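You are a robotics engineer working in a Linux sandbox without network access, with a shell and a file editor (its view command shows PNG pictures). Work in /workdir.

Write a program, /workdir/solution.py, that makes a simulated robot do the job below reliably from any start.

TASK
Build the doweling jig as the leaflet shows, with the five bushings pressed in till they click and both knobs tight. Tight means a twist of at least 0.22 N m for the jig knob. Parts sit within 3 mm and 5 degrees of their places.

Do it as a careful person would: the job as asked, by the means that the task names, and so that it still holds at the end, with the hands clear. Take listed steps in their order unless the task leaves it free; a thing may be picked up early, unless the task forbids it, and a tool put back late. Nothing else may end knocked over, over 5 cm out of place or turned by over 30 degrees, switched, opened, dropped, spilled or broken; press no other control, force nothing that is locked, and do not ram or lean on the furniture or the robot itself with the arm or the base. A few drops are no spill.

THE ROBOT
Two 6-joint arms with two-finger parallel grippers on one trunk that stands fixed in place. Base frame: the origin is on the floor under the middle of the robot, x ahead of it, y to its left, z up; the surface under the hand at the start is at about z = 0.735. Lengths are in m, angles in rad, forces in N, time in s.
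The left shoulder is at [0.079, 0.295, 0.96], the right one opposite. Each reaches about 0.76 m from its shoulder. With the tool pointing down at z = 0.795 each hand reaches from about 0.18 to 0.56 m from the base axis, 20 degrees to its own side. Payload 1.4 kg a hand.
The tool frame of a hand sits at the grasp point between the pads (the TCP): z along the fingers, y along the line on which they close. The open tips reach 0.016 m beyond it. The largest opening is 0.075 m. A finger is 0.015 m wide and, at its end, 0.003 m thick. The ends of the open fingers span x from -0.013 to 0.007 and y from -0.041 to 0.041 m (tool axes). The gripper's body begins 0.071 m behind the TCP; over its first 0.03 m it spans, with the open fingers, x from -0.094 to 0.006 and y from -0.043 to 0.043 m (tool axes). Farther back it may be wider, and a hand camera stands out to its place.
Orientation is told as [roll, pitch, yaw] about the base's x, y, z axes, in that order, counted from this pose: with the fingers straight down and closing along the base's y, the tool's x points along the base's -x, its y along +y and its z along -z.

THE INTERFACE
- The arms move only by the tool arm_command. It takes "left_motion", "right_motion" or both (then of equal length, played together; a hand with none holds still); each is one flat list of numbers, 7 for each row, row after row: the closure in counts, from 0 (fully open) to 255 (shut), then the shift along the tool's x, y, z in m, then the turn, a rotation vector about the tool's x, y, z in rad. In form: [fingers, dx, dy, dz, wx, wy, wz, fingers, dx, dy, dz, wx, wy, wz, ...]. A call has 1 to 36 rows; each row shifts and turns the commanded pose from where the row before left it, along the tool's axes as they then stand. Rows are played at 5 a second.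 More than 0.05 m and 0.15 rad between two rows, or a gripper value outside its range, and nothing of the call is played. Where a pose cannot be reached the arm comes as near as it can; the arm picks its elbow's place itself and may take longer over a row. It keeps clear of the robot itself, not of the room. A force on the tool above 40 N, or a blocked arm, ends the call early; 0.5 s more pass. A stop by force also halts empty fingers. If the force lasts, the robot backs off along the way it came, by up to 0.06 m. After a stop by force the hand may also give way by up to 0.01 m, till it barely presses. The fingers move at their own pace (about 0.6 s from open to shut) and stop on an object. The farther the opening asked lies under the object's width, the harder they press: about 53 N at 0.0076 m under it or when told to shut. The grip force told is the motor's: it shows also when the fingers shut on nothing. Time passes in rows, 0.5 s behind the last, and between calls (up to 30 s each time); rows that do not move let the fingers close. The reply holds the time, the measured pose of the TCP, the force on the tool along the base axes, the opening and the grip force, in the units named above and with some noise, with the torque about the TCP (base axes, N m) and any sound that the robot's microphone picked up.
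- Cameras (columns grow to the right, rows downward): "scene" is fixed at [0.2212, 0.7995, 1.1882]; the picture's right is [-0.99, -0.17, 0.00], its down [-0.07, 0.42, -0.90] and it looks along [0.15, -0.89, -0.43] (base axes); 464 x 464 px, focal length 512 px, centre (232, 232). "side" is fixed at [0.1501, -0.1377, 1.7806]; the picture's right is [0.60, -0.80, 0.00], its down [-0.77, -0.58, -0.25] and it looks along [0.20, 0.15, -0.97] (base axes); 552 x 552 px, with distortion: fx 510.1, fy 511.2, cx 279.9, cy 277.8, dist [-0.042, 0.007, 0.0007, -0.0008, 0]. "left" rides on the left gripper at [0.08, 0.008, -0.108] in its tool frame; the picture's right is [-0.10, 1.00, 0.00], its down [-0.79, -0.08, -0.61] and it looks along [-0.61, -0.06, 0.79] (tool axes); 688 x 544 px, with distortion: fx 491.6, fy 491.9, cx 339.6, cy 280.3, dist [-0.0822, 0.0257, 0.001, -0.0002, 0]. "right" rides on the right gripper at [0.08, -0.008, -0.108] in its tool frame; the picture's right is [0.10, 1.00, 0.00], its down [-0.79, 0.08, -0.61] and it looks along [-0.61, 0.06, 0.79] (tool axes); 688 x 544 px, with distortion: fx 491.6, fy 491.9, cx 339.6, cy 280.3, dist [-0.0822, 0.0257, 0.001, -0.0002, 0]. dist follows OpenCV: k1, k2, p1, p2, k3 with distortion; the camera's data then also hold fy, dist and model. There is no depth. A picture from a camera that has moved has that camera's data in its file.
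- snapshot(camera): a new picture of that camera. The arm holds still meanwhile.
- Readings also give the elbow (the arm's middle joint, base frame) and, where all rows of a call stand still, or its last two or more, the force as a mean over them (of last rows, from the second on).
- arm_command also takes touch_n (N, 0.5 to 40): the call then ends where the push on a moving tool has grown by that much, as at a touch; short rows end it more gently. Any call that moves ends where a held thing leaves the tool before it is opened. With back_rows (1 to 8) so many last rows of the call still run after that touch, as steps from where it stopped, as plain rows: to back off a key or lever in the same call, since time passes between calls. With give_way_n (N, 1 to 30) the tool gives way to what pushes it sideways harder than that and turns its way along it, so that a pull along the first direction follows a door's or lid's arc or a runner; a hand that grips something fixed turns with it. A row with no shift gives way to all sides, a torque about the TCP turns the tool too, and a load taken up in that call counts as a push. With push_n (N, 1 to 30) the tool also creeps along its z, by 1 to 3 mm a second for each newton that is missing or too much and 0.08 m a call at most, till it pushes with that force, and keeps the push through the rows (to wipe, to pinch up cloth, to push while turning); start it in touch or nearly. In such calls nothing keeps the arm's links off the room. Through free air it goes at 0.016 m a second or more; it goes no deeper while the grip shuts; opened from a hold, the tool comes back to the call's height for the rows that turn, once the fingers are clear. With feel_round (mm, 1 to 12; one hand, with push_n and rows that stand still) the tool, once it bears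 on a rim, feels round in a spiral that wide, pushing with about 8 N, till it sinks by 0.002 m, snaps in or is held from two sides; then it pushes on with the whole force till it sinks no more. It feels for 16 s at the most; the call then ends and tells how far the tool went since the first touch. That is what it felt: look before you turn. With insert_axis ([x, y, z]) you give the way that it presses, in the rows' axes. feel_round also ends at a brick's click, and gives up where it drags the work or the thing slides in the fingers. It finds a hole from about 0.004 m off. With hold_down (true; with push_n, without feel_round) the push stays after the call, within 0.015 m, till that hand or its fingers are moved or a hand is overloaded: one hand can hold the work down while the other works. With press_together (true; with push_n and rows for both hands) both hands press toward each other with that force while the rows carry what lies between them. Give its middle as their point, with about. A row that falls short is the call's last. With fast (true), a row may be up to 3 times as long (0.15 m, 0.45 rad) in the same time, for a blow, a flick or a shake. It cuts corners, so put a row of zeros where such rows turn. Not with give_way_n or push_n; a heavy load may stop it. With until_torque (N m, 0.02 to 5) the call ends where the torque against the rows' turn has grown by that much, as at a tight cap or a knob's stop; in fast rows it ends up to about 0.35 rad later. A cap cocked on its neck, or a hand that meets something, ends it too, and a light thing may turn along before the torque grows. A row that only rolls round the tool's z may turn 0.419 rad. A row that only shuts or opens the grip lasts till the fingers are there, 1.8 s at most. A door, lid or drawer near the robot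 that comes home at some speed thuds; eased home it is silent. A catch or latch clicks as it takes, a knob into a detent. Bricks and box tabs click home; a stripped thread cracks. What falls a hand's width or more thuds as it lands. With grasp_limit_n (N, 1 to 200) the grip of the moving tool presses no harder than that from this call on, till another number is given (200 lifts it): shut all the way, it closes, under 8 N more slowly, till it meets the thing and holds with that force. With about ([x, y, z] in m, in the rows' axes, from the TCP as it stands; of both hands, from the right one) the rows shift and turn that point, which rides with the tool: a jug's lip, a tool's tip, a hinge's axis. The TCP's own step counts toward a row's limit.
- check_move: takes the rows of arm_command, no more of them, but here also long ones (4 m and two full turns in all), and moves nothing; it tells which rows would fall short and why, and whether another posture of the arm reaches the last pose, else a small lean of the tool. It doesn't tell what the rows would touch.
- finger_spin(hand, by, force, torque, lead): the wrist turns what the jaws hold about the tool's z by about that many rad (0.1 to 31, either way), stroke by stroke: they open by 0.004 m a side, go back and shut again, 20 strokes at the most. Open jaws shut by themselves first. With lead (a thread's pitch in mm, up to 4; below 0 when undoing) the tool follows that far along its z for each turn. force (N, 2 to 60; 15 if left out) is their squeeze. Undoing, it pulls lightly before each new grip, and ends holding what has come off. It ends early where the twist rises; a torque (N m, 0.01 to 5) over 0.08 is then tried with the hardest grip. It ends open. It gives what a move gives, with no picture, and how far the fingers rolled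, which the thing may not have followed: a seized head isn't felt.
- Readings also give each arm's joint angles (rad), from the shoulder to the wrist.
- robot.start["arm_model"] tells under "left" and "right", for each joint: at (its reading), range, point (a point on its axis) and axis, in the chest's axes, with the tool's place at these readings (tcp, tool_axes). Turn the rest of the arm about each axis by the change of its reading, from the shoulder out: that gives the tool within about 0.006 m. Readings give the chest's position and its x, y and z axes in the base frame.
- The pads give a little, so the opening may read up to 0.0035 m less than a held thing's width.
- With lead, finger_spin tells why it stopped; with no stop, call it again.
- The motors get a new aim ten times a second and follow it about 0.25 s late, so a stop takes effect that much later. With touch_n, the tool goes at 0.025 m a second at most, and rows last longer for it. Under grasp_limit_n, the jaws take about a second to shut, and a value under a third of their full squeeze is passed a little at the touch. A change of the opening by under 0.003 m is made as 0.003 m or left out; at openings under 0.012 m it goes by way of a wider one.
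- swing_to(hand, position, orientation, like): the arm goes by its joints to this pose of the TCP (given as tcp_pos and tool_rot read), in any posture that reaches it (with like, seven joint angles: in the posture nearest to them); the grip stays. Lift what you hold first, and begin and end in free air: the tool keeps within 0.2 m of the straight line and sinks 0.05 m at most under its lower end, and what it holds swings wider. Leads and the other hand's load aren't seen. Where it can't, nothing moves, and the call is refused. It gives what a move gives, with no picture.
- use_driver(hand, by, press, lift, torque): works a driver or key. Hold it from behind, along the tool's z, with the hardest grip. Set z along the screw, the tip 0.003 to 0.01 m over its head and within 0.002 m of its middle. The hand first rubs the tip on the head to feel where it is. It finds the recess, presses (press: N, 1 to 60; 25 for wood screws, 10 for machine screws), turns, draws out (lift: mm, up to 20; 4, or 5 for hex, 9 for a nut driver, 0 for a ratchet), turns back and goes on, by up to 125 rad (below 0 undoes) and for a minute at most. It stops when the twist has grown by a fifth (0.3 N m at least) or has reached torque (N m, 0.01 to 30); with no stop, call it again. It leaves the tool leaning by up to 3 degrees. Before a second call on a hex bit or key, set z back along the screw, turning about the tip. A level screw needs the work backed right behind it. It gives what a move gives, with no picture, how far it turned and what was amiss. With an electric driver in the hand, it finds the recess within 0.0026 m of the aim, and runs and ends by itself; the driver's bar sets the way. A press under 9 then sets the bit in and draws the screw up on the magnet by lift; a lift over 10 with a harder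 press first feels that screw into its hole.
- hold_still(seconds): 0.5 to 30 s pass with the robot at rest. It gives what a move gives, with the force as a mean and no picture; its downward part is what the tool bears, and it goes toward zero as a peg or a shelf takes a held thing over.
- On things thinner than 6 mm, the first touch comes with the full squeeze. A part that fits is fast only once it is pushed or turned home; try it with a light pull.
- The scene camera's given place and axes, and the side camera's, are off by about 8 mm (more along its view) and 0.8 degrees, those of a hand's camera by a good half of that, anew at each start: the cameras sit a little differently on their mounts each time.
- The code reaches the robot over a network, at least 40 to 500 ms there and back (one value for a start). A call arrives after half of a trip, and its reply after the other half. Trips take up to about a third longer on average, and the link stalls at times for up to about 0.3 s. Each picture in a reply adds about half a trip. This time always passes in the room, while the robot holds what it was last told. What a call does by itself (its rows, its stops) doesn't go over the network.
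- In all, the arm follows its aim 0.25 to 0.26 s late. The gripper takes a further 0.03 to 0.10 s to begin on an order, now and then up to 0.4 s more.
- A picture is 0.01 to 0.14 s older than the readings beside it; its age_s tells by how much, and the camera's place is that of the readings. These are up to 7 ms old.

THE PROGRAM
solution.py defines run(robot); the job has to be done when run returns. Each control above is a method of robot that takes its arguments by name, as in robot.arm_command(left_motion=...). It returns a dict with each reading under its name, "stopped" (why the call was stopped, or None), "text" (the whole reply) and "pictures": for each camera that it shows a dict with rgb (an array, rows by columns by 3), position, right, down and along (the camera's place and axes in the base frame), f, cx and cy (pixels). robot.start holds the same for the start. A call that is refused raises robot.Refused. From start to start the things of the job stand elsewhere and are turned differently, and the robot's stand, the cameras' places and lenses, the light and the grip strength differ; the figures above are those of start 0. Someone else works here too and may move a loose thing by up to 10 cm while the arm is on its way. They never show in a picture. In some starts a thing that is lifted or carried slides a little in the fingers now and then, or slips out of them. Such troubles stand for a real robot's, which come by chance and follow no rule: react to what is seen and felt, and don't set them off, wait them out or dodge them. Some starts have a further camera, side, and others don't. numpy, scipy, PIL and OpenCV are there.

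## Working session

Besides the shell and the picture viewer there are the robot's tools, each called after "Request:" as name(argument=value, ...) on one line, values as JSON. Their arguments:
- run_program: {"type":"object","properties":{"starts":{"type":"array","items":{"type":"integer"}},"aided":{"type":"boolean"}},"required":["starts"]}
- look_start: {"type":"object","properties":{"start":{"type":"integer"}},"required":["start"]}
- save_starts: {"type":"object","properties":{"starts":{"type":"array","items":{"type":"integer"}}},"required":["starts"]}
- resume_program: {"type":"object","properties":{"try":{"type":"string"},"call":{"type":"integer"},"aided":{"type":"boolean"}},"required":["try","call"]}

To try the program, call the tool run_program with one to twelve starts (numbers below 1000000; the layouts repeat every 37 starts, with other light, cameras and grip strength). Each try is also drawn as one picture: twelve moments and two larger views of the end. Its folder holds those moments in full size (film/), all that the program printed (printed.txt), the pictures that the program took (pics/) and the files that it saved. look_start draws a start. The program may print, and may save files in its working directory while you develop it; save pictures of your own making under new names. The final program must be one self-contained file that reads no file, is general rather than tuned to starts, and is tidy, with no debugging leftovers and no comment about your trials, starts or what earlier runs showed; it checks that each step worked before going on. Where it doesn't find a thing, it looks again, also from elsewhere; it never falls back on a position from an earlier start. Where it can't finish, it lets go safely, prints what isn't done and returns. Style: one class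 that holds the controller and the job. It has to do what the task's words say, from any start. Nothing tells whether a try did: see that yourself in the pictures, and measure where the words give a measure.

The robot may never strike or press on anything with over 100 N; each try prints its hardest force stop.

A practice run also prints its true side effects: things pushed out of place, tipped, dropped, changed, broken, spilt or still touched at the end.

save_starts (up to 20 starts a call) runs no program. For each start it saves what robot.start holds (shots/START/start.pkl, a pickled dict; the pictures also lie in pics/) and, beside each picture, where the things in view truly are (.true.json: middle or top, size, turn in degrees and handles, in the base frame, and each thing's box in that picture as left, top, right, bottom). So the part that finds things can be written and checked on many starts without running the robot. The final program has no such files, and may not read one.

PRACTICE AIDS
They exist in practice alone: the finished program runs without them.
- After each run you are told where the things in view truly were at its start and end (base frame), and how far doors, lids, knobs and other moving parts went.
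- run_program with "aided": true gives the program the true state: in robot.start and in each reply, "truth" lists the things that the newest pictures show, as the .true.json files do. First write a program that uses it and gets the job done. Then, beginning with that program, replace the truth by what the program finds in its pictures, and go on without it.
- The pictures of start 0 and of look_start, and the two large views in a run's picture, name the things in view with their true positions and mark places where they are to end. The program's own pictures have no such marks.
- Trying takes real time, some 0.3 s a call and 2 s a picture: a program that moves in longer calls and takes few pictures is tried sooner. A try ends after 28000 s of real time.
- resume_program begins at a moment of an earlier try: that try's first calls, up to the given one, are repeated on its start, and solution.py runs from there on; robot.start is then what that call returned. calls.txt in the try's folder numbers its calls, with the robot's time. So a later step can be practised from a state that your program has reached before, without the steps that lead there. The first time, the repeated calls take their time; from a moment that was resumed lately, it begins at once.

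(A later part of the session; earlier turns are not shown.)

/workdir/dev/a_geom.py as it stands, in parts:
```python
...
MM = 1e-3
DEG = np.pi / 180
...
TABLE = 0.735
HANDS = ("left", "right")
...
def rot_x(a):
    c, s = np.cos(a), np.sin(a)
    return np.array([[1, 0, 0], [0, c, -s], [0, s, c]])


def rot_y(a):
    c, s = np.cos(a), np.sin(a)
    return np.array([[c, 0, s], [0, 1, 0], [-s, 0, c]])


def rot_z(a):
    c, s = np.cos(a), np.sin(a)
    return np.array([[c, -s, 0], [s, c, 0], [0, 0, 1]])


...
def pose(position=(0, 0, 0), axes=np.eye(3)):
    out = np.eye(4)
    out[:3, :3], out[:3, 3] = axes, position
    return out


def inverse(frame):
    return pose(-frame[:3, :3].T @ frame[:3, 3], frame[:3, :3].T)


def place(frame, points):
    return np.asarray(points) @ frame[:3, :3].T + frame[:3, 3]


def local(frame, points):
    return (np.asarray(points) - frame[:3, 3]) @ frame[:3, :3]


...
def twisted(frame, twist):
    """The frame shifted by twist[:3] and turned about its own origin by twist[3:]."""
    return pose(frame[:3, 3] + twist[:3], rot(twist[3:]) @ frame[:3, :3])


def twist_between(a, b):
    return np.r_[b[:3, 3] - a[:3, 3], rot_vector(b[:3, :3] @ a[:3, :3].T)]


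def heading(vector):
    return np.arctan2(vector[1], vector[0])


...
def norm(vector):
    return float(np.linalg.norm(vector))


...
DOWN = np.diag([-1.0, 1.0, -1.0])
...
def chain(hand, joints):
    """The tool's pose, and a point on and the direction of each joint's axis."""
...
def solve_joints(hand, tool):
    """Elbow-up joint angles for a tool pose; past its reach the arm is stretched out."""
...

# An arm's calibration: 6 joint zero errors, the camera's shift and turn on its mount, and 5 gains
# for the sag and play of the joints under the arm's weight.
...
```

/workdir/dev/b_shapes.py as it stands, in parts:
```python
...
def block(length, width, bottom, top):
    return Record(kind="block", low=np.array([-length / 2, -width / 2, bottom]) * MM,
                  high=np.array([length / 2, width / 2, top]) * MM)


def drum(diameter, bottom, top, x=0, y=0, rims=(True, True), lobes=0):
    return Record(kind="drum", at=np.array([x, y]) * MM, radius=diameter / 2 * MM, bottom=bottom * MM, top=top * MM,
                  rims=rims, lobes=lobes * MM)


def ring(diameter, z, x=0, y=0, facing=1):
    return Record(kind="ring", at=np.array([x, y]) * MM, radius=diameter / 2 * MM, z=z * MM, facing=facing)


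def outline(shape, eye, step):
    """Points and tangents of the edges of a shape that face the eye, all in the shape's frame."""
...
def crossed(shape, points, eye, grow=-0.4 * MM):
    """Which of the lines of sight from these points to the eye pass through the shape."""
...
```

View /workdir/tmp/m.png

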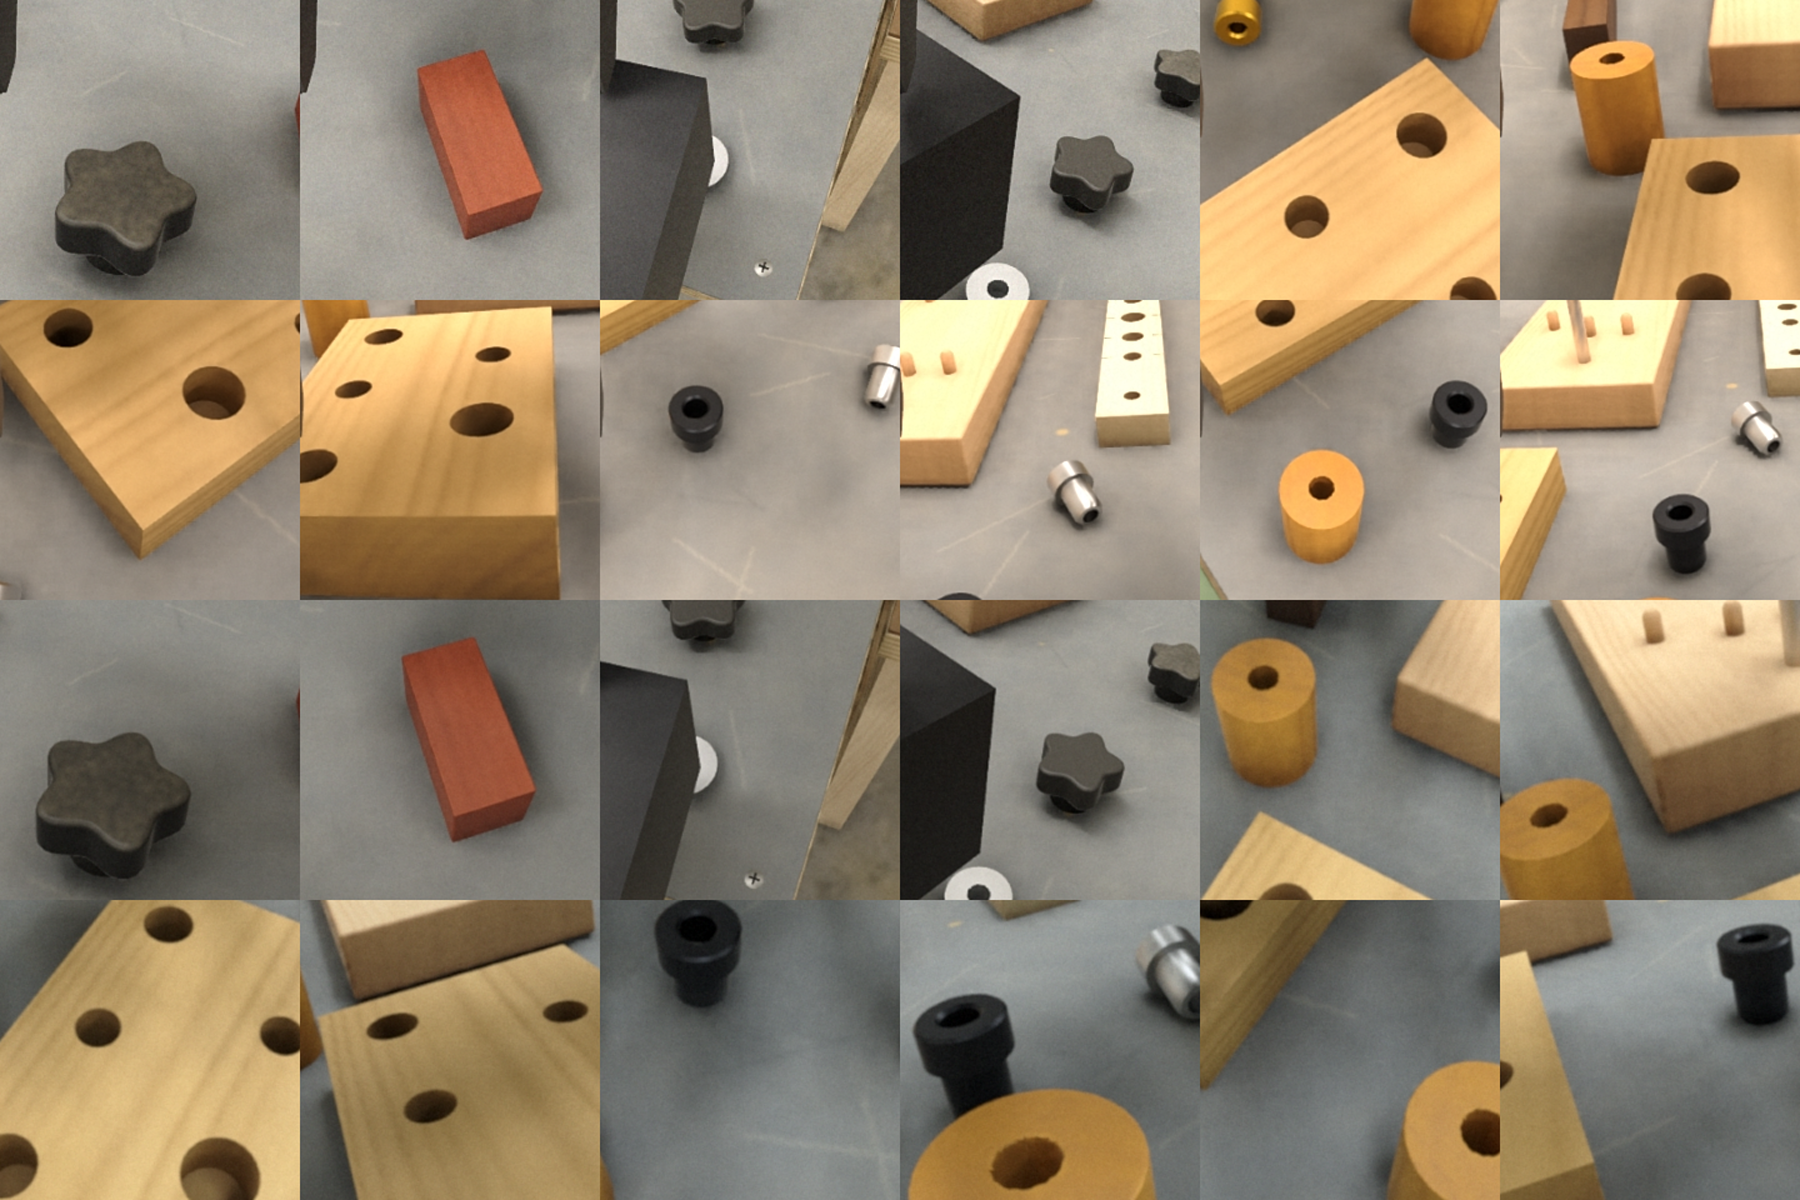

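```bash
cd /workdir; python3 - <<'E'
import re
s=open('dev/a_geom.py').read()
i=s.index("# An arm's calibration")
s=s[:i]+'''# An arm's calibration: 6 joint zero errors, the camera's shift and turn on its mount, 5 gains for
# the sag of the joints under the arm's weight, and 6 for the play that they happen to have taken up.
JOINT_PLAY = np.array([0.15, 0.08, 0.1, 0.2, 0.2, 0.25]) * DEG
CALIBRATION_MEAN = np.r_[np.zeros(12), np.array([0.04, 0.2, 0.25, 0.3, 0.3]) * DEG, np.zeros(6)]
CALIBRATION_SPREAD = np.r_[np.full(6, 2.2 * DEG), np.full(3, 5.5 * MM), np.full(3, 0.45 * DEG),
                           np.array([0.03, 0.1, 0.1, 0.3, 0.3]) * DEG, JOINT_PLAY]
MOUNT, PLAY = slice(6, 12), slice(17, 23)


def error_basis(hand, joints):
    """The matrix that turns a calibration into the joints' errors in this posture."""
    tool, points, directions = chain(hand, joints)
    weights = ((points[1] + points[2]) / 2, 11.8), ((points[2] + points[3]) / 2, 9.8), (points[3], 4.4), \\
        (points[4], 3.9), (place(tool, (-0.044, 0, -0.11)), 6.9)
    load = [sum(w * ((at[0] - points[j, 0]) * directions[j, 1] - (at[1] - points[j, 1]) * directions[j, 0])
                for at, w in weights[j - 1:]) for j in (1, 3, 4)]
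    basis = np.c_[np.eye(6, PLAY.start), np.eye(6)]
    basis[[1, 3, 4, 3, 4], 12 + np.arange(5)] = load[0], np.tanh(load[1] / 0.1), np.tanh(load[2] / 0.1), *load[1:]
    return basis


def screws(at, axes):
    """Shifts along and turns about these axes through a point, as motions (v, w) of the base frame."""
    return np.block([[axes, np.cross(at, axes.T).T], [np.zeros((3, 3)), axes]])


'''
open('dev/a_geom.py','w').write(s)
E
cat > dev/c_parts.py <<'E'
# ---------------------------------------------------------------- the jig and the gripper

BED_TOP, STUD_TOP, STUD_X, STUD_Y = 26, 109, 110, -9
FENCE_PEGS, STOP_PEGS = ((-56.5, 28.5), (56.5, 28.5)), ((-72, -3), (-72, -29))


def bushing(head, shank, bore):
    return [drum(head, 0, 9), drum(shank, -13, 0, rims=(False, True)), drum(shank - 3, -18, -16.5, rims=(True, False)),
            ring(bore, 9), ring(bore, -18, facing=-1)]


SHAPES = {
    "bed": [block(280, 110, 0, BED_TOP)] + [drum(8, BED_TOP, STUD_TOP, x, STUD_Y) for x in (-STUD_X, STUD_X)]
    + [drum(8, BED_TOP, BED_TOP + 9, x, y, rims=(True, False)) for x, y in FENCE_PEGS + STOP_PEGS],
    "holder": [block(124, 84, 0, 26)],
    "bar": [block(260, 38, 0, 20)] + [ring(d, 20, x) for x, d in
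                                      ((-110, 9), (-60, 11), (-30, 14), (0, 17), (30, 14), (60, 11), (110, 9))],
    "fence": [block(170, 20, 0, 32)],
    "stop": [block(48, 22, 0, 28)],
    "spacer": [drum(30, 0, 40), ring(9, 40), ring(9, 0, facing=-1)],
    "washer": [drum(26, 0, 8), ring(9, 8), ring(9, 0, facing=-1)],
    "knob": [drum(35, 14, 26, lobes=3), drum(20, 0, 14)],
    "small bushing": bushing(17, 11, 6),
    "medium bushing": bushing(20, 14, 8),
    "large bushing": bushing(23, 17, 10),
}

# A finger in the tool's frame (mm): for each z, how far its back lies outside of its pad, and the x of its heel.
FINGER_Z = np.array([-56, -50, -30, -13, 0, 5, 10, 16])
FINGER_BACK = np.array([22, 21.74, 13.45, 6.4, 4.09, 3.26, 2.42, 0.38])
FINGER_HEEL = np.array([-70, -64, -45.56, -30.1, -19.8, -15.94, -11.1, -5.35])
FINGER_FRONT, FINGER_TIP = 7, 16
OPEN = 0.075


def finger_corners(width, side):
    y = side * (width / 2 / MM + np.r_[FINGER_BACK, 0 * FINGER_Z, 0 * FINGER_Z])
    return np.c_[np.r_[np.full(2 * len(FINGER_Z), FINGER_FRONT), FINGER_HEEL], y, np.tile(FINGER_Z, 3)] * MM


def finger_edges(width):
    """Points and tangents of the edges of the open fingers that the hand's camera sees."""
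    back, heel = np.linspace(13, -48, 30), np.linspace(15, -28, 22)
    lines = [np.c_[FINGER_FRONT + 0 * back, np.interp(back, FINGER_Z, FINGER_BACK), back],
             np.c_[np.interp(heel, FINGER_Z, FINGER_HEEL), np.interp(heel, [-30, -10, 5], [1.58, 0.32, 0]), heel],
             np.linspace((4, 0, FINGER_TIP), (-5, 0, FINGER_TIP), 6)]
    lines = [(line * MM + (0, width / 2, 0)) * (1, side, 1) for line in lines for side in (-1, 1)]
    return np.vstack(lines), np.vstack([np.gradient(line, axis=0) for line in lines])


E
cat > dev/d_image.py <<'E'
# ---------------------------------------------------------------- pictures

TONES = np.array([[0.3, 0.5, 0.2], [0.55, -0.55, 0.0], [0.25, 0.25, -0.5]], np.float32).T
FAINT_EDGE = 0.018


def develop(picture):
    """A view: the undistorted picture with its brightness and colour channels."""
    lens = np.array([[picture["f"], 0, picture["cx"]], [0, picture.get("fy", picture["f"]), picture["cy"]], [0, 0, 1]])
    rgb = cv2.undistort(np.ascontiguousarray(picture["rgb"]), lens, np.array(picture.get("dist", np.zeros(5)), float))
    tones = cv2.GaussianBlur(rgb.astype(np.float32) @ TONES, (0, 0), 0.8)
    return Record(rgb=rgb, tones=tones, focal=np.diag(lens)[:2], centre=lens[:2, 2], fields={},
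                  free=np.ones(rgb.shape[:2], np.uint8))


def project(view, camera, points):
    seen = local(camera, points)
    return seen[..., :2] / np.maximum(seen[..., 2:], 1e-3) * view.focal + view.centre


def sample(image, pixels, blend=cv2.INTER_LINEAR):
    """The image's values at the pixels (rows by columns by 2); zero outside of it."""
    return cv2.remap(image, pixels.astype(np.float32).clip(-1e4, 1e4), None, blend)


def edge_weight(strength):
    return strength**2 / (strength**2 + FAINT_EDGE**2)


def edge_field(view, blur):
    """Thin edges as vectors at twice the angle of their normal, spread by blur pixels."""
    if not view.fields:
        gain = 0.125 / (view.tones[..., :1] + 30)
        gx, gy = cv2.Sobel(view.tones, -1, 1, 0) * gain, cv2.Sobel(view.tones, -1, 0, 1) * gain
        field = np.dstack([(gx * gx - gy * gy).sum(2), 2 * (gx * gy).sum(2)])
        size, angle = np.linalg.norm(field, axis=2) + 1e-12, np.arctan2(field[..., 1], field[..., 0]) / 2
        grid, step = np.dstack(np.indices(size.shape)[::-1]), np.dstack([np.cos(angle), np.sin(angle)])
        crest = (size >= sample(size, grid + step)) & (size >= sample(size, grid - step))
        view.fields[0] = field * (crest * view.free * edge_weight(np.sqrt(size)) / size)[..., None]
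    if blur not in view.fields:
        view.fields[blur] = cv2.GaussianBlur(view.fields[0], (0, 0), blur) * np.float32(2.5 * blur)
    return view.fields[blur]


def field_score(view, blur, pixels, normals):
    """For each row of pixels: how well they lie on edges that have these normals."""
    found = sample(edge_field(view, blur), pixels)
    return (found[..., 0] @ (normals[:, 0]**2 - normals[:, 1]**2) + found[..., 1] @ (2 * normals.prod(1))) / len(normals)


def find_edges(view, pixels, normals, reach):
    """For each pixel: how far along its normal the best edge within reach lies, and that edge's weight."""
    steps = np.arange(-reach - 1, reach + 1.1, 0.5)
    across = pixels[:, None] + steps[:, None] * normals[:, None]
    profile = sum(sample(view.tones, across + k * (normals[:, ::-1] * (-1, 1))[:, None]) for k in (-1.3, 0, 1.3)) / 3
    slope = np.linalg.norm(profile[:, 2:] - profile[:, :-2], axis=2)
    before, middle, after, steps = slope[:, :-2], slope[:, 1:-1], slope[:, 2:], steps[2:-2]
    weight = edge_weight(middle / (profile[:, 2:-2, 0] + 30)) * ((middle >= before) & (middle > after))
    best = np.arange(len(pixels)), (weight * middle**0.3 * np.exp(-0.5 * (steps / reach)**2)).argmax(1)
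    bend = np.minimum(before[best] - 2 * middle[best] + after[best], -1e-6)
    return steps[best[1]] + np.clip(0.25 * (before[best] - after[best]) / bend, -0.3, 0.3), weight[best]


def pixel_motion(view, camera, points):
    """How the pixels of points in the base frame move (n x 2 x 6) with a motion (v, w) of these points."""
    seen = local(camera, points)
    slope = np.concatenate([np.tile(np.eye(2), (len(seen), 1, 1)), -(seen[:, :2] / seen[:, 2:])[..., None]], 2)
    slope = slope * (view.focal / seen[:, 2:])[..., None] @ camera[:3, :3].T
    return np.concatenate([slope, np.cross(points[:, None], slope)], 2)


def trace(view, camera, frame, points, tangents):
    """Edge points of a frame: their places in the base frame, their pixels and their normals in the picture."""
    points = place(frame, points)
    pixels = project(view, camera, points)
    along = project(view, camera, points + 1e-5 * tangents @ frame[:3, :3].T) - pixels
    return points, pixels, along[:, ::-1] * (-1, 1) / (np.linalg.norm(along, axis=1, keepdims=True) + 1e-15)


def in_view(view, pixels):
    return sample(view.free, pixels[None], cv2.INTER_NEAREST)[0] > 0


def best_shift(view, pixels, normals, modes, random):
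    """Anneals the amounts of the modes (n x 2 x k, pixels for one sigma each) that best lay the points on edges."""
    size = np.sqrt((modes**2).sum(1).mean(0)) + 1e-9
    blur = max([1] + [b for b in (2, 4, 8) if b < 0.5 * size.max()])
    tries, spread = np.zeros((1, len(size))), np.full(len(size), 1.3)
    while True:
        for count in 1200, 400:
            parents = tries[random.integers(len(tries), size=count)]
            tries = np.vstack([tries, parents + spread * random.standard_normal(parents.shape)])
            score = field_score(view, blur, pixels + np.einsum("nik,tk->tni", modes, tries, optimize=True), normals)
            tries = tries[np.argsort(0.004 * (tries**2).sum(1) - score)[:30]]
            spread = np.minimum(0.7 * blur / size, 0.7)
        if blur == 1:
            return tries[0]
        blur //= 2


E
cat > dev/e_class.py <<'E'
def new_part(kind, frame=None, parent=None):
    """A thing on the bench. Its frame counts from its parent: the base frame (None), a hand or the bed."""
    return Record(kind=kind, shape=SHAPES.get(kind), frame=frame, parent=parent, slot=None)


class JigBuilder:
    """The controller and the job."""

    def __init__(self, robot):
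        self.robot, self.reading = robot, robot.start
        self.random = np.random.default_rng(0)
        self.parts, self.bed = [], None
        self.calibration = {hand: CALIBRATION_MEAN.copy() for hand in HANDS}
        self.slots = dict(zip(HANDS, np.arange(2 * PLAY.stop).reshape(2, -1)))
        self.doubt = np.diag(np.tile(CALIBRATION_SPREAD**2, 2))
        self.play_taken_at = {hand: self.joints(hand) for hand in HANDS}
        self.mount = {}
        for hand in HANDS:
            picture = robot.start["pictures"][hand]
            axes = Rotation.from_matrix(np.c_[picture["right"], picture["down"], picture["along"]]).as_matrix()
            self.mount[hand] = inverse(self.read_tool(hand)) @ pose(picture["position"], axes)

    # ------------------------------------------------------------ what is believed

    def read_tool(self, hand):
        roll, pitch, yaw = self.reading[hand + "_tool_rot"]
        return pose(self.reading[hand + "_tcp_pos"], rot_z(yaw) @ rot_y(pitch) @ rot_x(roll) @ DOWN)

    def joints(self, hand):
        return solve_joints(hand, self.read_tool(hand))

    def true_chain(self, hand, joints):
        return chain(hand, joints + error_basis(hand, joints) @ self.calibration[hand])

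    def tool(self, hand):
        """Where the tool truly is, as far as it is known."""
        return self.true_chain(hand, self.joints(hand))[0]

    def camera_on(self, hand):
        return twisted(self.mount[hand], self.calibration[hand][MOUNT])

    def camera(self, view):
        return self.true_chain(view.hand, view.joints)[0] @ self.camera_on(view.hand)

    def origin(self, part, view=None):
        """The frame that the part's own counts from."""
        if part.parent is None:
            return np.eye(4)
        if part.parent is self.bed:
            return self.bed.frame
        return self.true_chain(view.hand, view.joints)[0] if view and view.hand == part.parent else self.tool(part.parent)

    def where(self, part, view=None):
        return self.origin(part, view) @ part.frame

    def add(self, part, spread):
        part.slot = len(self.doubt) + np.arange(6)
        self.doubt = np.pad(self.doubt, (0, 6))
        self.parts.append(part)
        self.forget(part, spread)
        return part

    def forget(self, part, spread):
        """Starts the part's pose anew, with this spread of its shifts and turns."""
        self.doubt[part.slot] = self.doubt[:, part.slot] = 0
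        self.loosen(part, spread)

    def loosen(self, part, spread):
        self.doubt[part.slot, part.slot] += np.square(spread)

    def renew_play(self, hand, joints):
        """The farther the joints have gone, the less their last play says about the present one."""
        kept = 0.8 * np.exp(-abs(joints - self.play_taken_at[hand]).max() / 0.15)
        slot = self.slots[hand][PLAY]
        self.play_taken_at[hand] = joints
        self.calibration[hand][PLAY] *= kept
        self.doubt[slot] *= kept
        self.doubt[:, slot] *= kept
        self.doubt[slot, slot] += (1 - kept**2) * JOINT_PLAY**2

    def influence(self, view, part):
        """How the part moves (v, w) before the camera with each unknown."""
        hand, slot = view.hand, self.slots[view.hand]
        tool, points, directions = self.true_chain(hand, view.joints)
        out = np.zeros((6, len(self.doubt)))
        if part.parent != hand:
            out[:, slot] = -np.c_[np.cross(points, directions), directions].T @ error_basis(hand, view.joints)
        out[:, slot[MOUNT]] = -screws(place(tool, self.camera_on(hand)[:3, 3]), tool[:3, :3])
        if part.slot is not None:
            out[:, part.slot] = screws(self.where(part, view)[:3, 3], self.origin(part, view)[:3, :3])
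        if part.parent is self.bed and self.bed:
            out[:, self.bed.slot] = screws(self.bed.frame[:3, 3], np.eye(3))
        return out

    def belief(self):
        return dict(self.calibration), [part.frame for part in self.parts]

    def believe(self, belief, change):
        for hand in HANDS:
            self.calibration[hand] = belief[0][hand] + change[self.slots[hand]]
        for part, frame in zip(self.parts, belief[1]):
            part.frame = twisted(frame, change[part.slot])

    # ------------------------------------------------------------ seeing

    def make_view(self, hand, picture):
        view = develop(picture)
        view.hand, view.joints, view.width = hand, self.joints(hand), self.reading[hand + "_gripper_width"]
        return view

    def mask_gripper(self, view, fingers=True):
        camera = self.camera_on(view.hand)
        view.free[:], view.fields = 0, {}
        view.free[6:-6, 6:-6] = 1
        body = np.array([[x, y, z] for x, z in ((8, -52), (8, -95), (-94, -71)) for y in (-90, 90)]) * MM
        for corners in [body] + [finger_corners(view.width, side) for side in (-1, 1) if fingers]:
            hull = cv2.convexHull(project(view, camera, corners).round().astype(np.int32))
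            cv2.fillConvexPoly(view.free, hull, 0)
            cv2.polylines(view.free, [hull], True, 0, 9)

    def visible_edges(self, view, part):
        """The part's edge points and tangents that nothing known hides, in its own frame."""
        if part.kind == "fingers":
            return finger_edges(view.width)
        camera, frame = self.camera(view), self.where(part, view)
        eye = camera[:3, 3]
        step = max(norm(eye - frame[:3, 3]), 0.15) / (60 if part.kind in ("bed", "bar", "fence", "holder") else 130)
        points, tangents = outline(part.shape, local(frame, eye), step)
        spots = place(frame, points)
        shown = in_view(view, project(view, camera, spots))
        for other in self.parts + [part] * (part.slot is None):
            if shown.any():
                there = self.where(other, view)
                shown[shown] = ~crossed(other.shape, local(there, spots[shown]), local(there, eye))
        return points[shown], tangents[shown]

    def sight(self, view, part, needed=0.4):
        """Fits the part to the picture's edges and, if enough of them are there, takes in what that tells
        of the part and of the arm. Returns the share of its edges that were found."""
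        before, change = self.belief(), np.zeros(len(self.doubt))
        edges = self.visible_edges(view, part)
        if len(edges[0]) < 15:
            return 0.0
        camera, influence = self.camera(view), self.influence(view, part)
        spots, pixels, normals = trace(view, camera, self.where(part, view), *edges)
        motion = pixel_motion(view, camera, spots)
        whiten = np.linalg.cholesky(np.einsum("nik,nil->kl", motion, motion) / len(spots) + 1e-6 * np.eye(6)).T
        sizes, shapes = np.linalg.eigh(whiten @ influence @ self.doubt @ influence.T @ whiten.T)
        if sizes[-1] > 1:
            shapes, sizes = shapes[:, sizes > 0.1], np.sqrt(sizes[sizes > 0.1])
            amounts = best_shift(view, pixels, normals, motion @ np.linalg.solve(whiten, shapes * sizes), self.random)
            change = self.doubt @ influence.T @ whiten.T @ shapes @ (amounts / sizes)
        for reach in 4, 3, 3, 2, 2:
            self.believe(before, change)
            if reach != 2:
                edges = self.visible_edges(view, part)
            if len(edges[0]) < 15:
                share = 0.0
                break
            camera, influence = self.camera(view), self.influence(view, part)
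            spots, pixels, normals = trace(view, camera, self.where(part, view), *edges)
            offset, weight = find_edges(view, pixels, normals, reach)
            share = float((weight * np.exp(-0.5 * (offset / 1.2)**2)).mean())
            weight = weight / (1 + (3 * offset / reach)**2) * 4 * min(1, 40 / len(offset))
            slope = np.einsum("ni,nik->nk", normals, pixel_motion(view, camera, spots))
            firmness, lever = slope.T @ (slope * weight[:, None]), self.doubt @ influence.T
            gain = lever @ np.linalg.inv(np.eye(6) + firmness @ influence @ lever)
            change = gain @ (slope.T @ (weight * offset) + firmness @ influence @ change)
        self.believe(before, change * (share >= needed))
        if share >= needed:
            self.doubt -= gain @ firmness @ lever.T
            self.doubt = (self.doubt + self.doubt.T) / 2
        return share

    def take_in(self, view):
        """Readies a new view; open fingers in it tell how the camera sits."""
        self.renew_play(view.hand, view.joints)
        if view.width > OPEN - 2 * MM and self.doubt[self.slots[view.hand][6], self.slots[view.hand][6]] > (0.3 * MM)**2:
            self.mask_gripper(view, fingers=False)
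            self.sight(view, new_part("fingers", np.eye(4), view.hand))
        self.mask_gripper(view)
E
cat > dev/lab.py <<'E'
import sys,pickle,time,glob,os
D='/workdir/dev/'
FILES=sorted(glob.glob(D+'[a-m]_*.py'))
exec(compile(''.join(open(f).read() for f in FILES),'sol','exec'))
np.set_printoptions(precision=2,suppress=True,linewidth=170)
TRUTH=pickle.load(open('/workdir/tmp/T.pkl','rb'))
NAMES={'jig bed':'bed','jig fence':'fence','jig stop':'stop','guide bar':'bar','turned spacer':'spacer','thick jig washer':'washer','small drill bushing':'small bushing','medium drill bushing':'medium bushing','large drill bushing':'large bushing','jig knob':'knob','bushing holder':'holder'}
def fake(start): return JigBuilder(Record(start=start))
def load_view(J,l):
    h=l['hand']; J.reading=dict(J.reading); J.reading.update({h+'_tcp_pos':l['p'],h+'_tool_rot':l['rpy'],h+'_gripper_width':l['w']})
    return J.make_view(h,l['pic'])
def overlay(J,view,sc=1,parts=None,flip=True):
    im=cv2.resize(view.rgb,None,fx=sc,fy=sc,interpolation=cv2.INTER_CUBIC)[...,::-1].copy()
    for p in parts or (J.parts+[new_part('fingers',np.eye(4),view.hand)]*(view.width>0.07)):
        e=J.visible_edges(view,p)
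        if len(e[0])==0: continue
        for u in trace(view,J.camera(view),J.where(p,view),*e)[1]:
            cv2.circle(im,tuple(int(k) for k in np.round((u+0.5)*sc-0.5).clip(-9,1e4)),int(sc>2),(255,0,0),-1)
    return im[::-1,::-1].copy() if flip else im
def sheet(ims,cols,out='/workdir/tmp/m.png'):
    H=max(i.shape[0] for i in ims);W=max(i.shape[1] for i in ims)
    ims=[np.pad(i,((0,H-i.shape[0]),(0,W-i.shape[1]),(0,0))) for i in ims]
    while len(ims)%cols: ims.append(ims[0]*0)
    cv2.imwrite(out,np.vstack([np.hstack(ims[i:i+cols]) for i in range(0,len(ims),cols)]))
E
cat > tmp/t1.py <<'E'
exec(open('/workdir/dev/lab.py').read())
for run in('005_start6','005_start43'):
    L=pickle.load(open(f'runs/{run}/log.pkl','rb')); S=pickle.load(open('shots/6/start.pkl','rb'))
    S['pictures']={h:dict(S['pictures'][h],rgb=cv2.imread(f'runs/{run}/pics/000_{h}.png')[...,::-1]) for h in HANDS}
    J=fake(S)
    for h in HANDS:
        v=J.make_view(h,dict([l for l in L if l['hand']==h][0]['pic'],rgb=S['pictures'][h]['rgb'])); J.take_in(v); print(h,J.calibration[h][6:9]/MM,J.calibration[h][9:12]/DEG,np.sqrt(np.diag(J.doubt)[J.slots[h]][6:9])/MM)
    J.bed=J.add(new_part('bed',pose((0.382,-0.14,TABLE),rot_z(-96*DEG))),[.01,.01,.001,.001,.001,.05])
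    t=time.time(); sh=[]; ims=[]
    for i,l in enumerate(L):
        if l['tag']!='bed': continue
        v=load_view(J,l); J.take_in(v); sh.append(J.sight(v,J.bed,0.3))
        if i in(0,1,2,34,35,49): ims.append(overlay(J,v))
    print(np.array(sh),time.time()-t)
    for h in HANDS: c=J.calibration[h]; print(h,c[:6]/DEG,c[6:9]/MM,c[9:17]/DEG)
    print(J.bed.frame[:3,3]/MM,heading(J.bed.frame[:3,0])/DEG)
sheet(ims,3)
E
python3 tmp/t1.py
```

```text
left [-1.98  1.83 -1.56] [-0.22 -0.08 -0.09] [0.2  0.57 0.2 ]
right [ 5.43  1.17 -8.17] [-0.16 -0.04  0.12] [0.23 0.57 0.23]
[0.72 0.71 0.75 0.81 0.9  0.7  0.73 0.8  0.84 0.75 0.85 0.77 0.71 0.65 0.69 0.81 0.82 0.74 0.74 0.7  0.7  0.73 0.71 0.73 0.76 0.76 0.67 0.7  0.7  0.64 0.68 0.73 0.61
 0.68 0.64 0.6  0.69 0.71 0.67 0.68 0.73 0.71] 7.227551698684692
left [ 1.02  0.92  1.64  0.11  2.28 -2.65] [-2.1   0.79 -1.68] [-0.46  0.04 -0.41 -0.05  0.2   0.19  0.16  0.24]
right [ 2.37 -0.58  0.49 -2.77 -1.83  1.18] [ 5.31  1.35 -8.1 ] [-0.12  0.01  0.16  0.03  0.17  0.18  0.21  0.22]
[ 387.25 -132.16  736.17] -94.82139644169325
left [-0.63  1.38  2.3 ] [ 0.22 -0.24 -0.18] [0.19 0.53 0.2 ]
right [-1.97 -0.36  4.61] [ 0.39  0.31 -0.09] [0.18 0.5  0.19]
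[0.71 0.7  0.74 0.81 0.92 0.68 0.72 0.79 0.84 0.74 0.84 0.76 0.69 0.65 0.73 0.82 0.78 0.72 0.73 0.69 0.69 0.74 0.71 0.71 0.71 0.74 0.61 0.68 0.68 0.64 0.67 0.73 0.63
 0.68 0.64 0.6  0.69 0.06 0.67 0.66 0.71 0.75] 7.434117317199707
left [ 1.07  1.43  0.99  0.49  2.16 -2.87] [-0.63  0.42  2.27] [-0.01 -0.2  -0.48 -0.06  0.19  0.2   0.12  0.24]
right [ 2.21 -0.53  0.39 -2.71 -1.83  1.09] [-2.   -0.23  4.7 ] [ 0.42  0.31 -0.05  0.03  0.18  0.18  0.21  0.22]
[ 387.65 -133.34  736.39] -95.02936982834312
```

View /workdir/tmp/m.png

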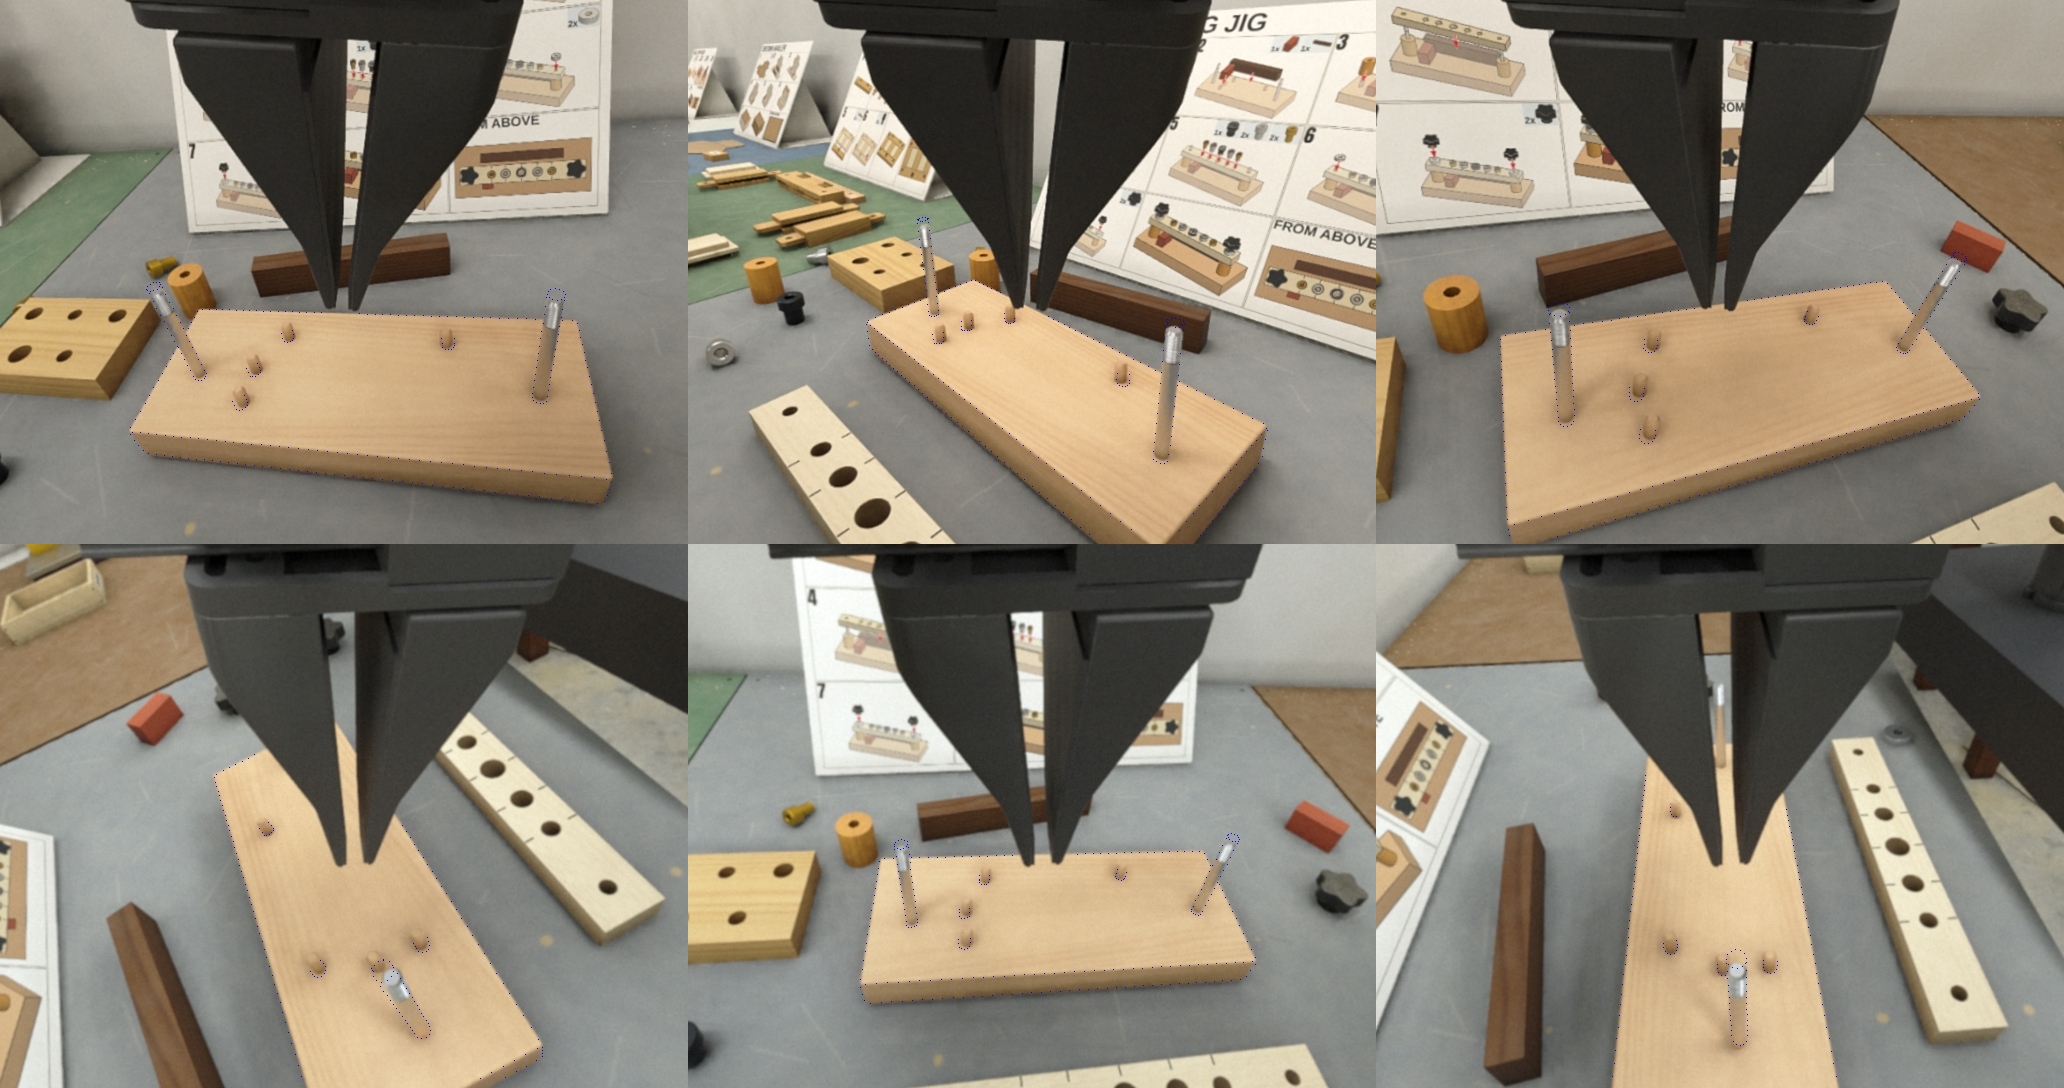

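```bash
cd /workdir; cat > dev/shapefit.py <<'E'
def shapefit(obs,make,m,fixed=(),iters=(5,4,3,3,2,2),prior=(0.003,0.02),names=None,step=0.002):
    """obs: list of Record(view,camera,frame,others) ; frame refined per view; make(m)->shape"""
    m=np.array(m,float); n=len(m)
    for reach in iters:
        H=np.eye(n)*0.5; g=np.zeros(n); back=[]; res=[]
        for i in fixed: H[i,i]+=1e9
        for o in obs:
            eye=local(o.frame,o.camera[:3,3]); sh=make(m); P,T=outline(sh,eye,step)
            W,uv,nr=trace(o.view,o.camera,o.frame,P,T); ok=in_view(o.view,uv)&~crossed(sh,P,eye)
            for s2,f2 in o.others: ok&=~crossed(s2,local(f2,W),local(f2,o.camera[:3,3]))
            if ok.sum()<20: back.append(None); continue
            S=np.einsum('ni,nik->nk',nr,pixel_motion(o.view,o.camera,W)); Jm=np.zeros((len(P),n))
            for k in range(n):
                for e in(1e-4,-1e-4):
                    P2=outline(make(m+np.eye(n)[k]*e),eye,step)[0]
                    if len(P2)==len(P): Jm[:,k]=(S[:,:3]*((P2-P)@o.frame[:3,:3].T)).sum(1)/e; break
            off,w=find_edges(o.view,uv,nr,reach); w=w*ok/(1+(3*off/reach)**2); res.append(np.median(abs(off[ok])))
            Jv=S@screws(o.frame[:3,3],np.eye(3)); pw=1/np.repeat(prior,3)**2
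            if not hasattr(o,'f0'): o.f0=o.frame
            A=Jv.T@(Jv*w[:,None])+np.diag(pw); B=Jv.T@(Jm*w[:,None]); b=Jv.T@(w*off)-pw*twist_between(o.f0,o.frame); Ai=np.linalg.inv(A)
            H+=Jm.T@(Jm*w[:,None])-B.T@Ai@B; g+=Jm.T@(w*off)-B.T@Ai@b; back.append((Ai,B,b))
        d=np.linalg.solve(H,g); m+=d
        for o,k in zip(obs,back):
            if k: o.frame=twisted(o.frame,k[0]@(k[2]-k[1]@d))
    sd=np.sqrt(np.diag(np.linalg.inv(H)))
    print('res %.2f n=%d'%(np.median(res),len(res)),' '.join(f'{a}={b:.2f}({c:.2f})' for a,b,c in zip(names.split(),m,sd)))
    return m
def show(o,shape,centre,half=50,sc=4,step=0.0015):
    eye=local(o.frame,o.camera[:3,3]); P,T=outline(shape,eye,step); W,uv,nr=trace(o.view,o.camera,o.frame,P,T); uv=uv[~crossed(shape,P,eye)]
    c=project(o.view,o.camera,place(o.frame,np.array(centre)*MM)).round().astype(int)
    im=cv2.getRectSubPix(o.view.rgb,(2*half+1,2*half+1),(float(np.clip(c[0],0,687)),float(np.clip(c[1],0,543))))[...,::-1]; im=cv2.resize(im,None,fx=sc,fy=sc,interpolation=cv2.INTER_CUBIC)
    for u in uv: cv2.circle(im,tuple(int(k) for k in np.round((u-c+half+0.5)*sc-0.5).clip(-9,1e4)),1,(255,0,0),-1)
    return im[::-1,::-1].copy()
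def replay(run):
    L=pickle.load(open(f'runs/{run}/log.pkl','rb')); S=pickle.load(open('shots/6/start.pkl','rb'))
    S['pictures']={h:dict(S['pictures'][h],rgb=cv2.imread(f'runs/{run}/pics/000_{h}.png')[...,::-1]) for h in HANDS}
    J=fake(S)
    for h in HANDS: J.take_in(J.make_view(h,dict([l for l in L if l['hand']==h][0]['pic'],rgb=S['pictures'][h]['rgb'])))
    J.bed=J.add(new_part('bed',pose((0.382,-0.14,TABLE),rot_z(-96*DEG))),[.01,.01,.001,.001,.001,.05])
    return J,L
E
cat > tmp/t2.py <<'E'
exec(open('/workdir/dev/lab.py').read()); exec(open('/workdir/dev/shapefit.py').read())
ims=[]
for run in('005_start6','005_start43'):
    J,L=replay(run); obs=[]
    for i,l in enumerate(L):
        if l['tag']!='bed': continue
        v=load_view(J,l); J.take_in(v)
        if J.sight(v,J.bed,0.3)>0.5: obs.append(Record(view=v,camera=J.camera(v),frame=J.bed.frame,others=[]))
        v.fields={}
    def make(m): return [block(m[0],m[1],0,m[2]),drum(m[3],m[2],m[4],m[5],m[6]),drum(m[3],m[2],m[4],m[7],m[8])]+[drum(m[9],m[2],m[2]+m[10],m[11+2*k],m[12+2*k]) for k in range(4)]
    m=shapefit(obs,make,[280,110,26,8,105,-110,-9,110,-9,7,10,-56.5,28.5,56.5,28.5,-72,-3,-72,-29],fixed=[0],prior=(0.01,0.03),names='L W H ds top x1 y1 x2 y2 dp hp a ay b by c cy d dy',iters=(5,4,4,3,3,2,2,2))
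    for k in(1,6,13,16,27): ims.append(show(obs[k],make(m),(110,-9,95),30,5))
    for k in(1,6,13,16,27): ims.append(show(obs[k],make(m),(-72,-16,30),30,5))
sheet(ims,5)
E
python3 tmp/t2.py
```

```text
res 0.16 n=42 L=280.00(0.00) W=109.39(0.03) H=27.51(0.04) ds=7.80(0.02) top=104.67(0.07) x1=-110.28(0.03) y1=-7.47(0.04) x2=110.34(0.03) y2=-7.50(0.04) dp=8.07(0.03) hp=10.07(0.06) a=-55.06(0.04) ay=28.58(0.05) b=55.25(0.04) by=28.58(0.04) c=-70.16(0.04) cy=-1.33(0.05) d=-70.24(0.04) dy=-27.48(0.04)
res 0.17 n=41 L=280.00(0.00) W=109.40(0.03) H=27.52(0.04) ds=7.82(0.02) top=104.64(0.07) x1=-110.34(0.03) y1=-7.47(0.04) x2=110.34(0.03) y2=-7.45(0.04) dp=8.04(0.03) hp=9.28(0.06) a=-55.14(0.04) ay=28.59(0.04) b=55.22(0.04) by=28.57(0.04) c=-70.26(0.04) cy=-1.35(0.05) d=-70.31(0.05) dy=-27.47(0.04)
```

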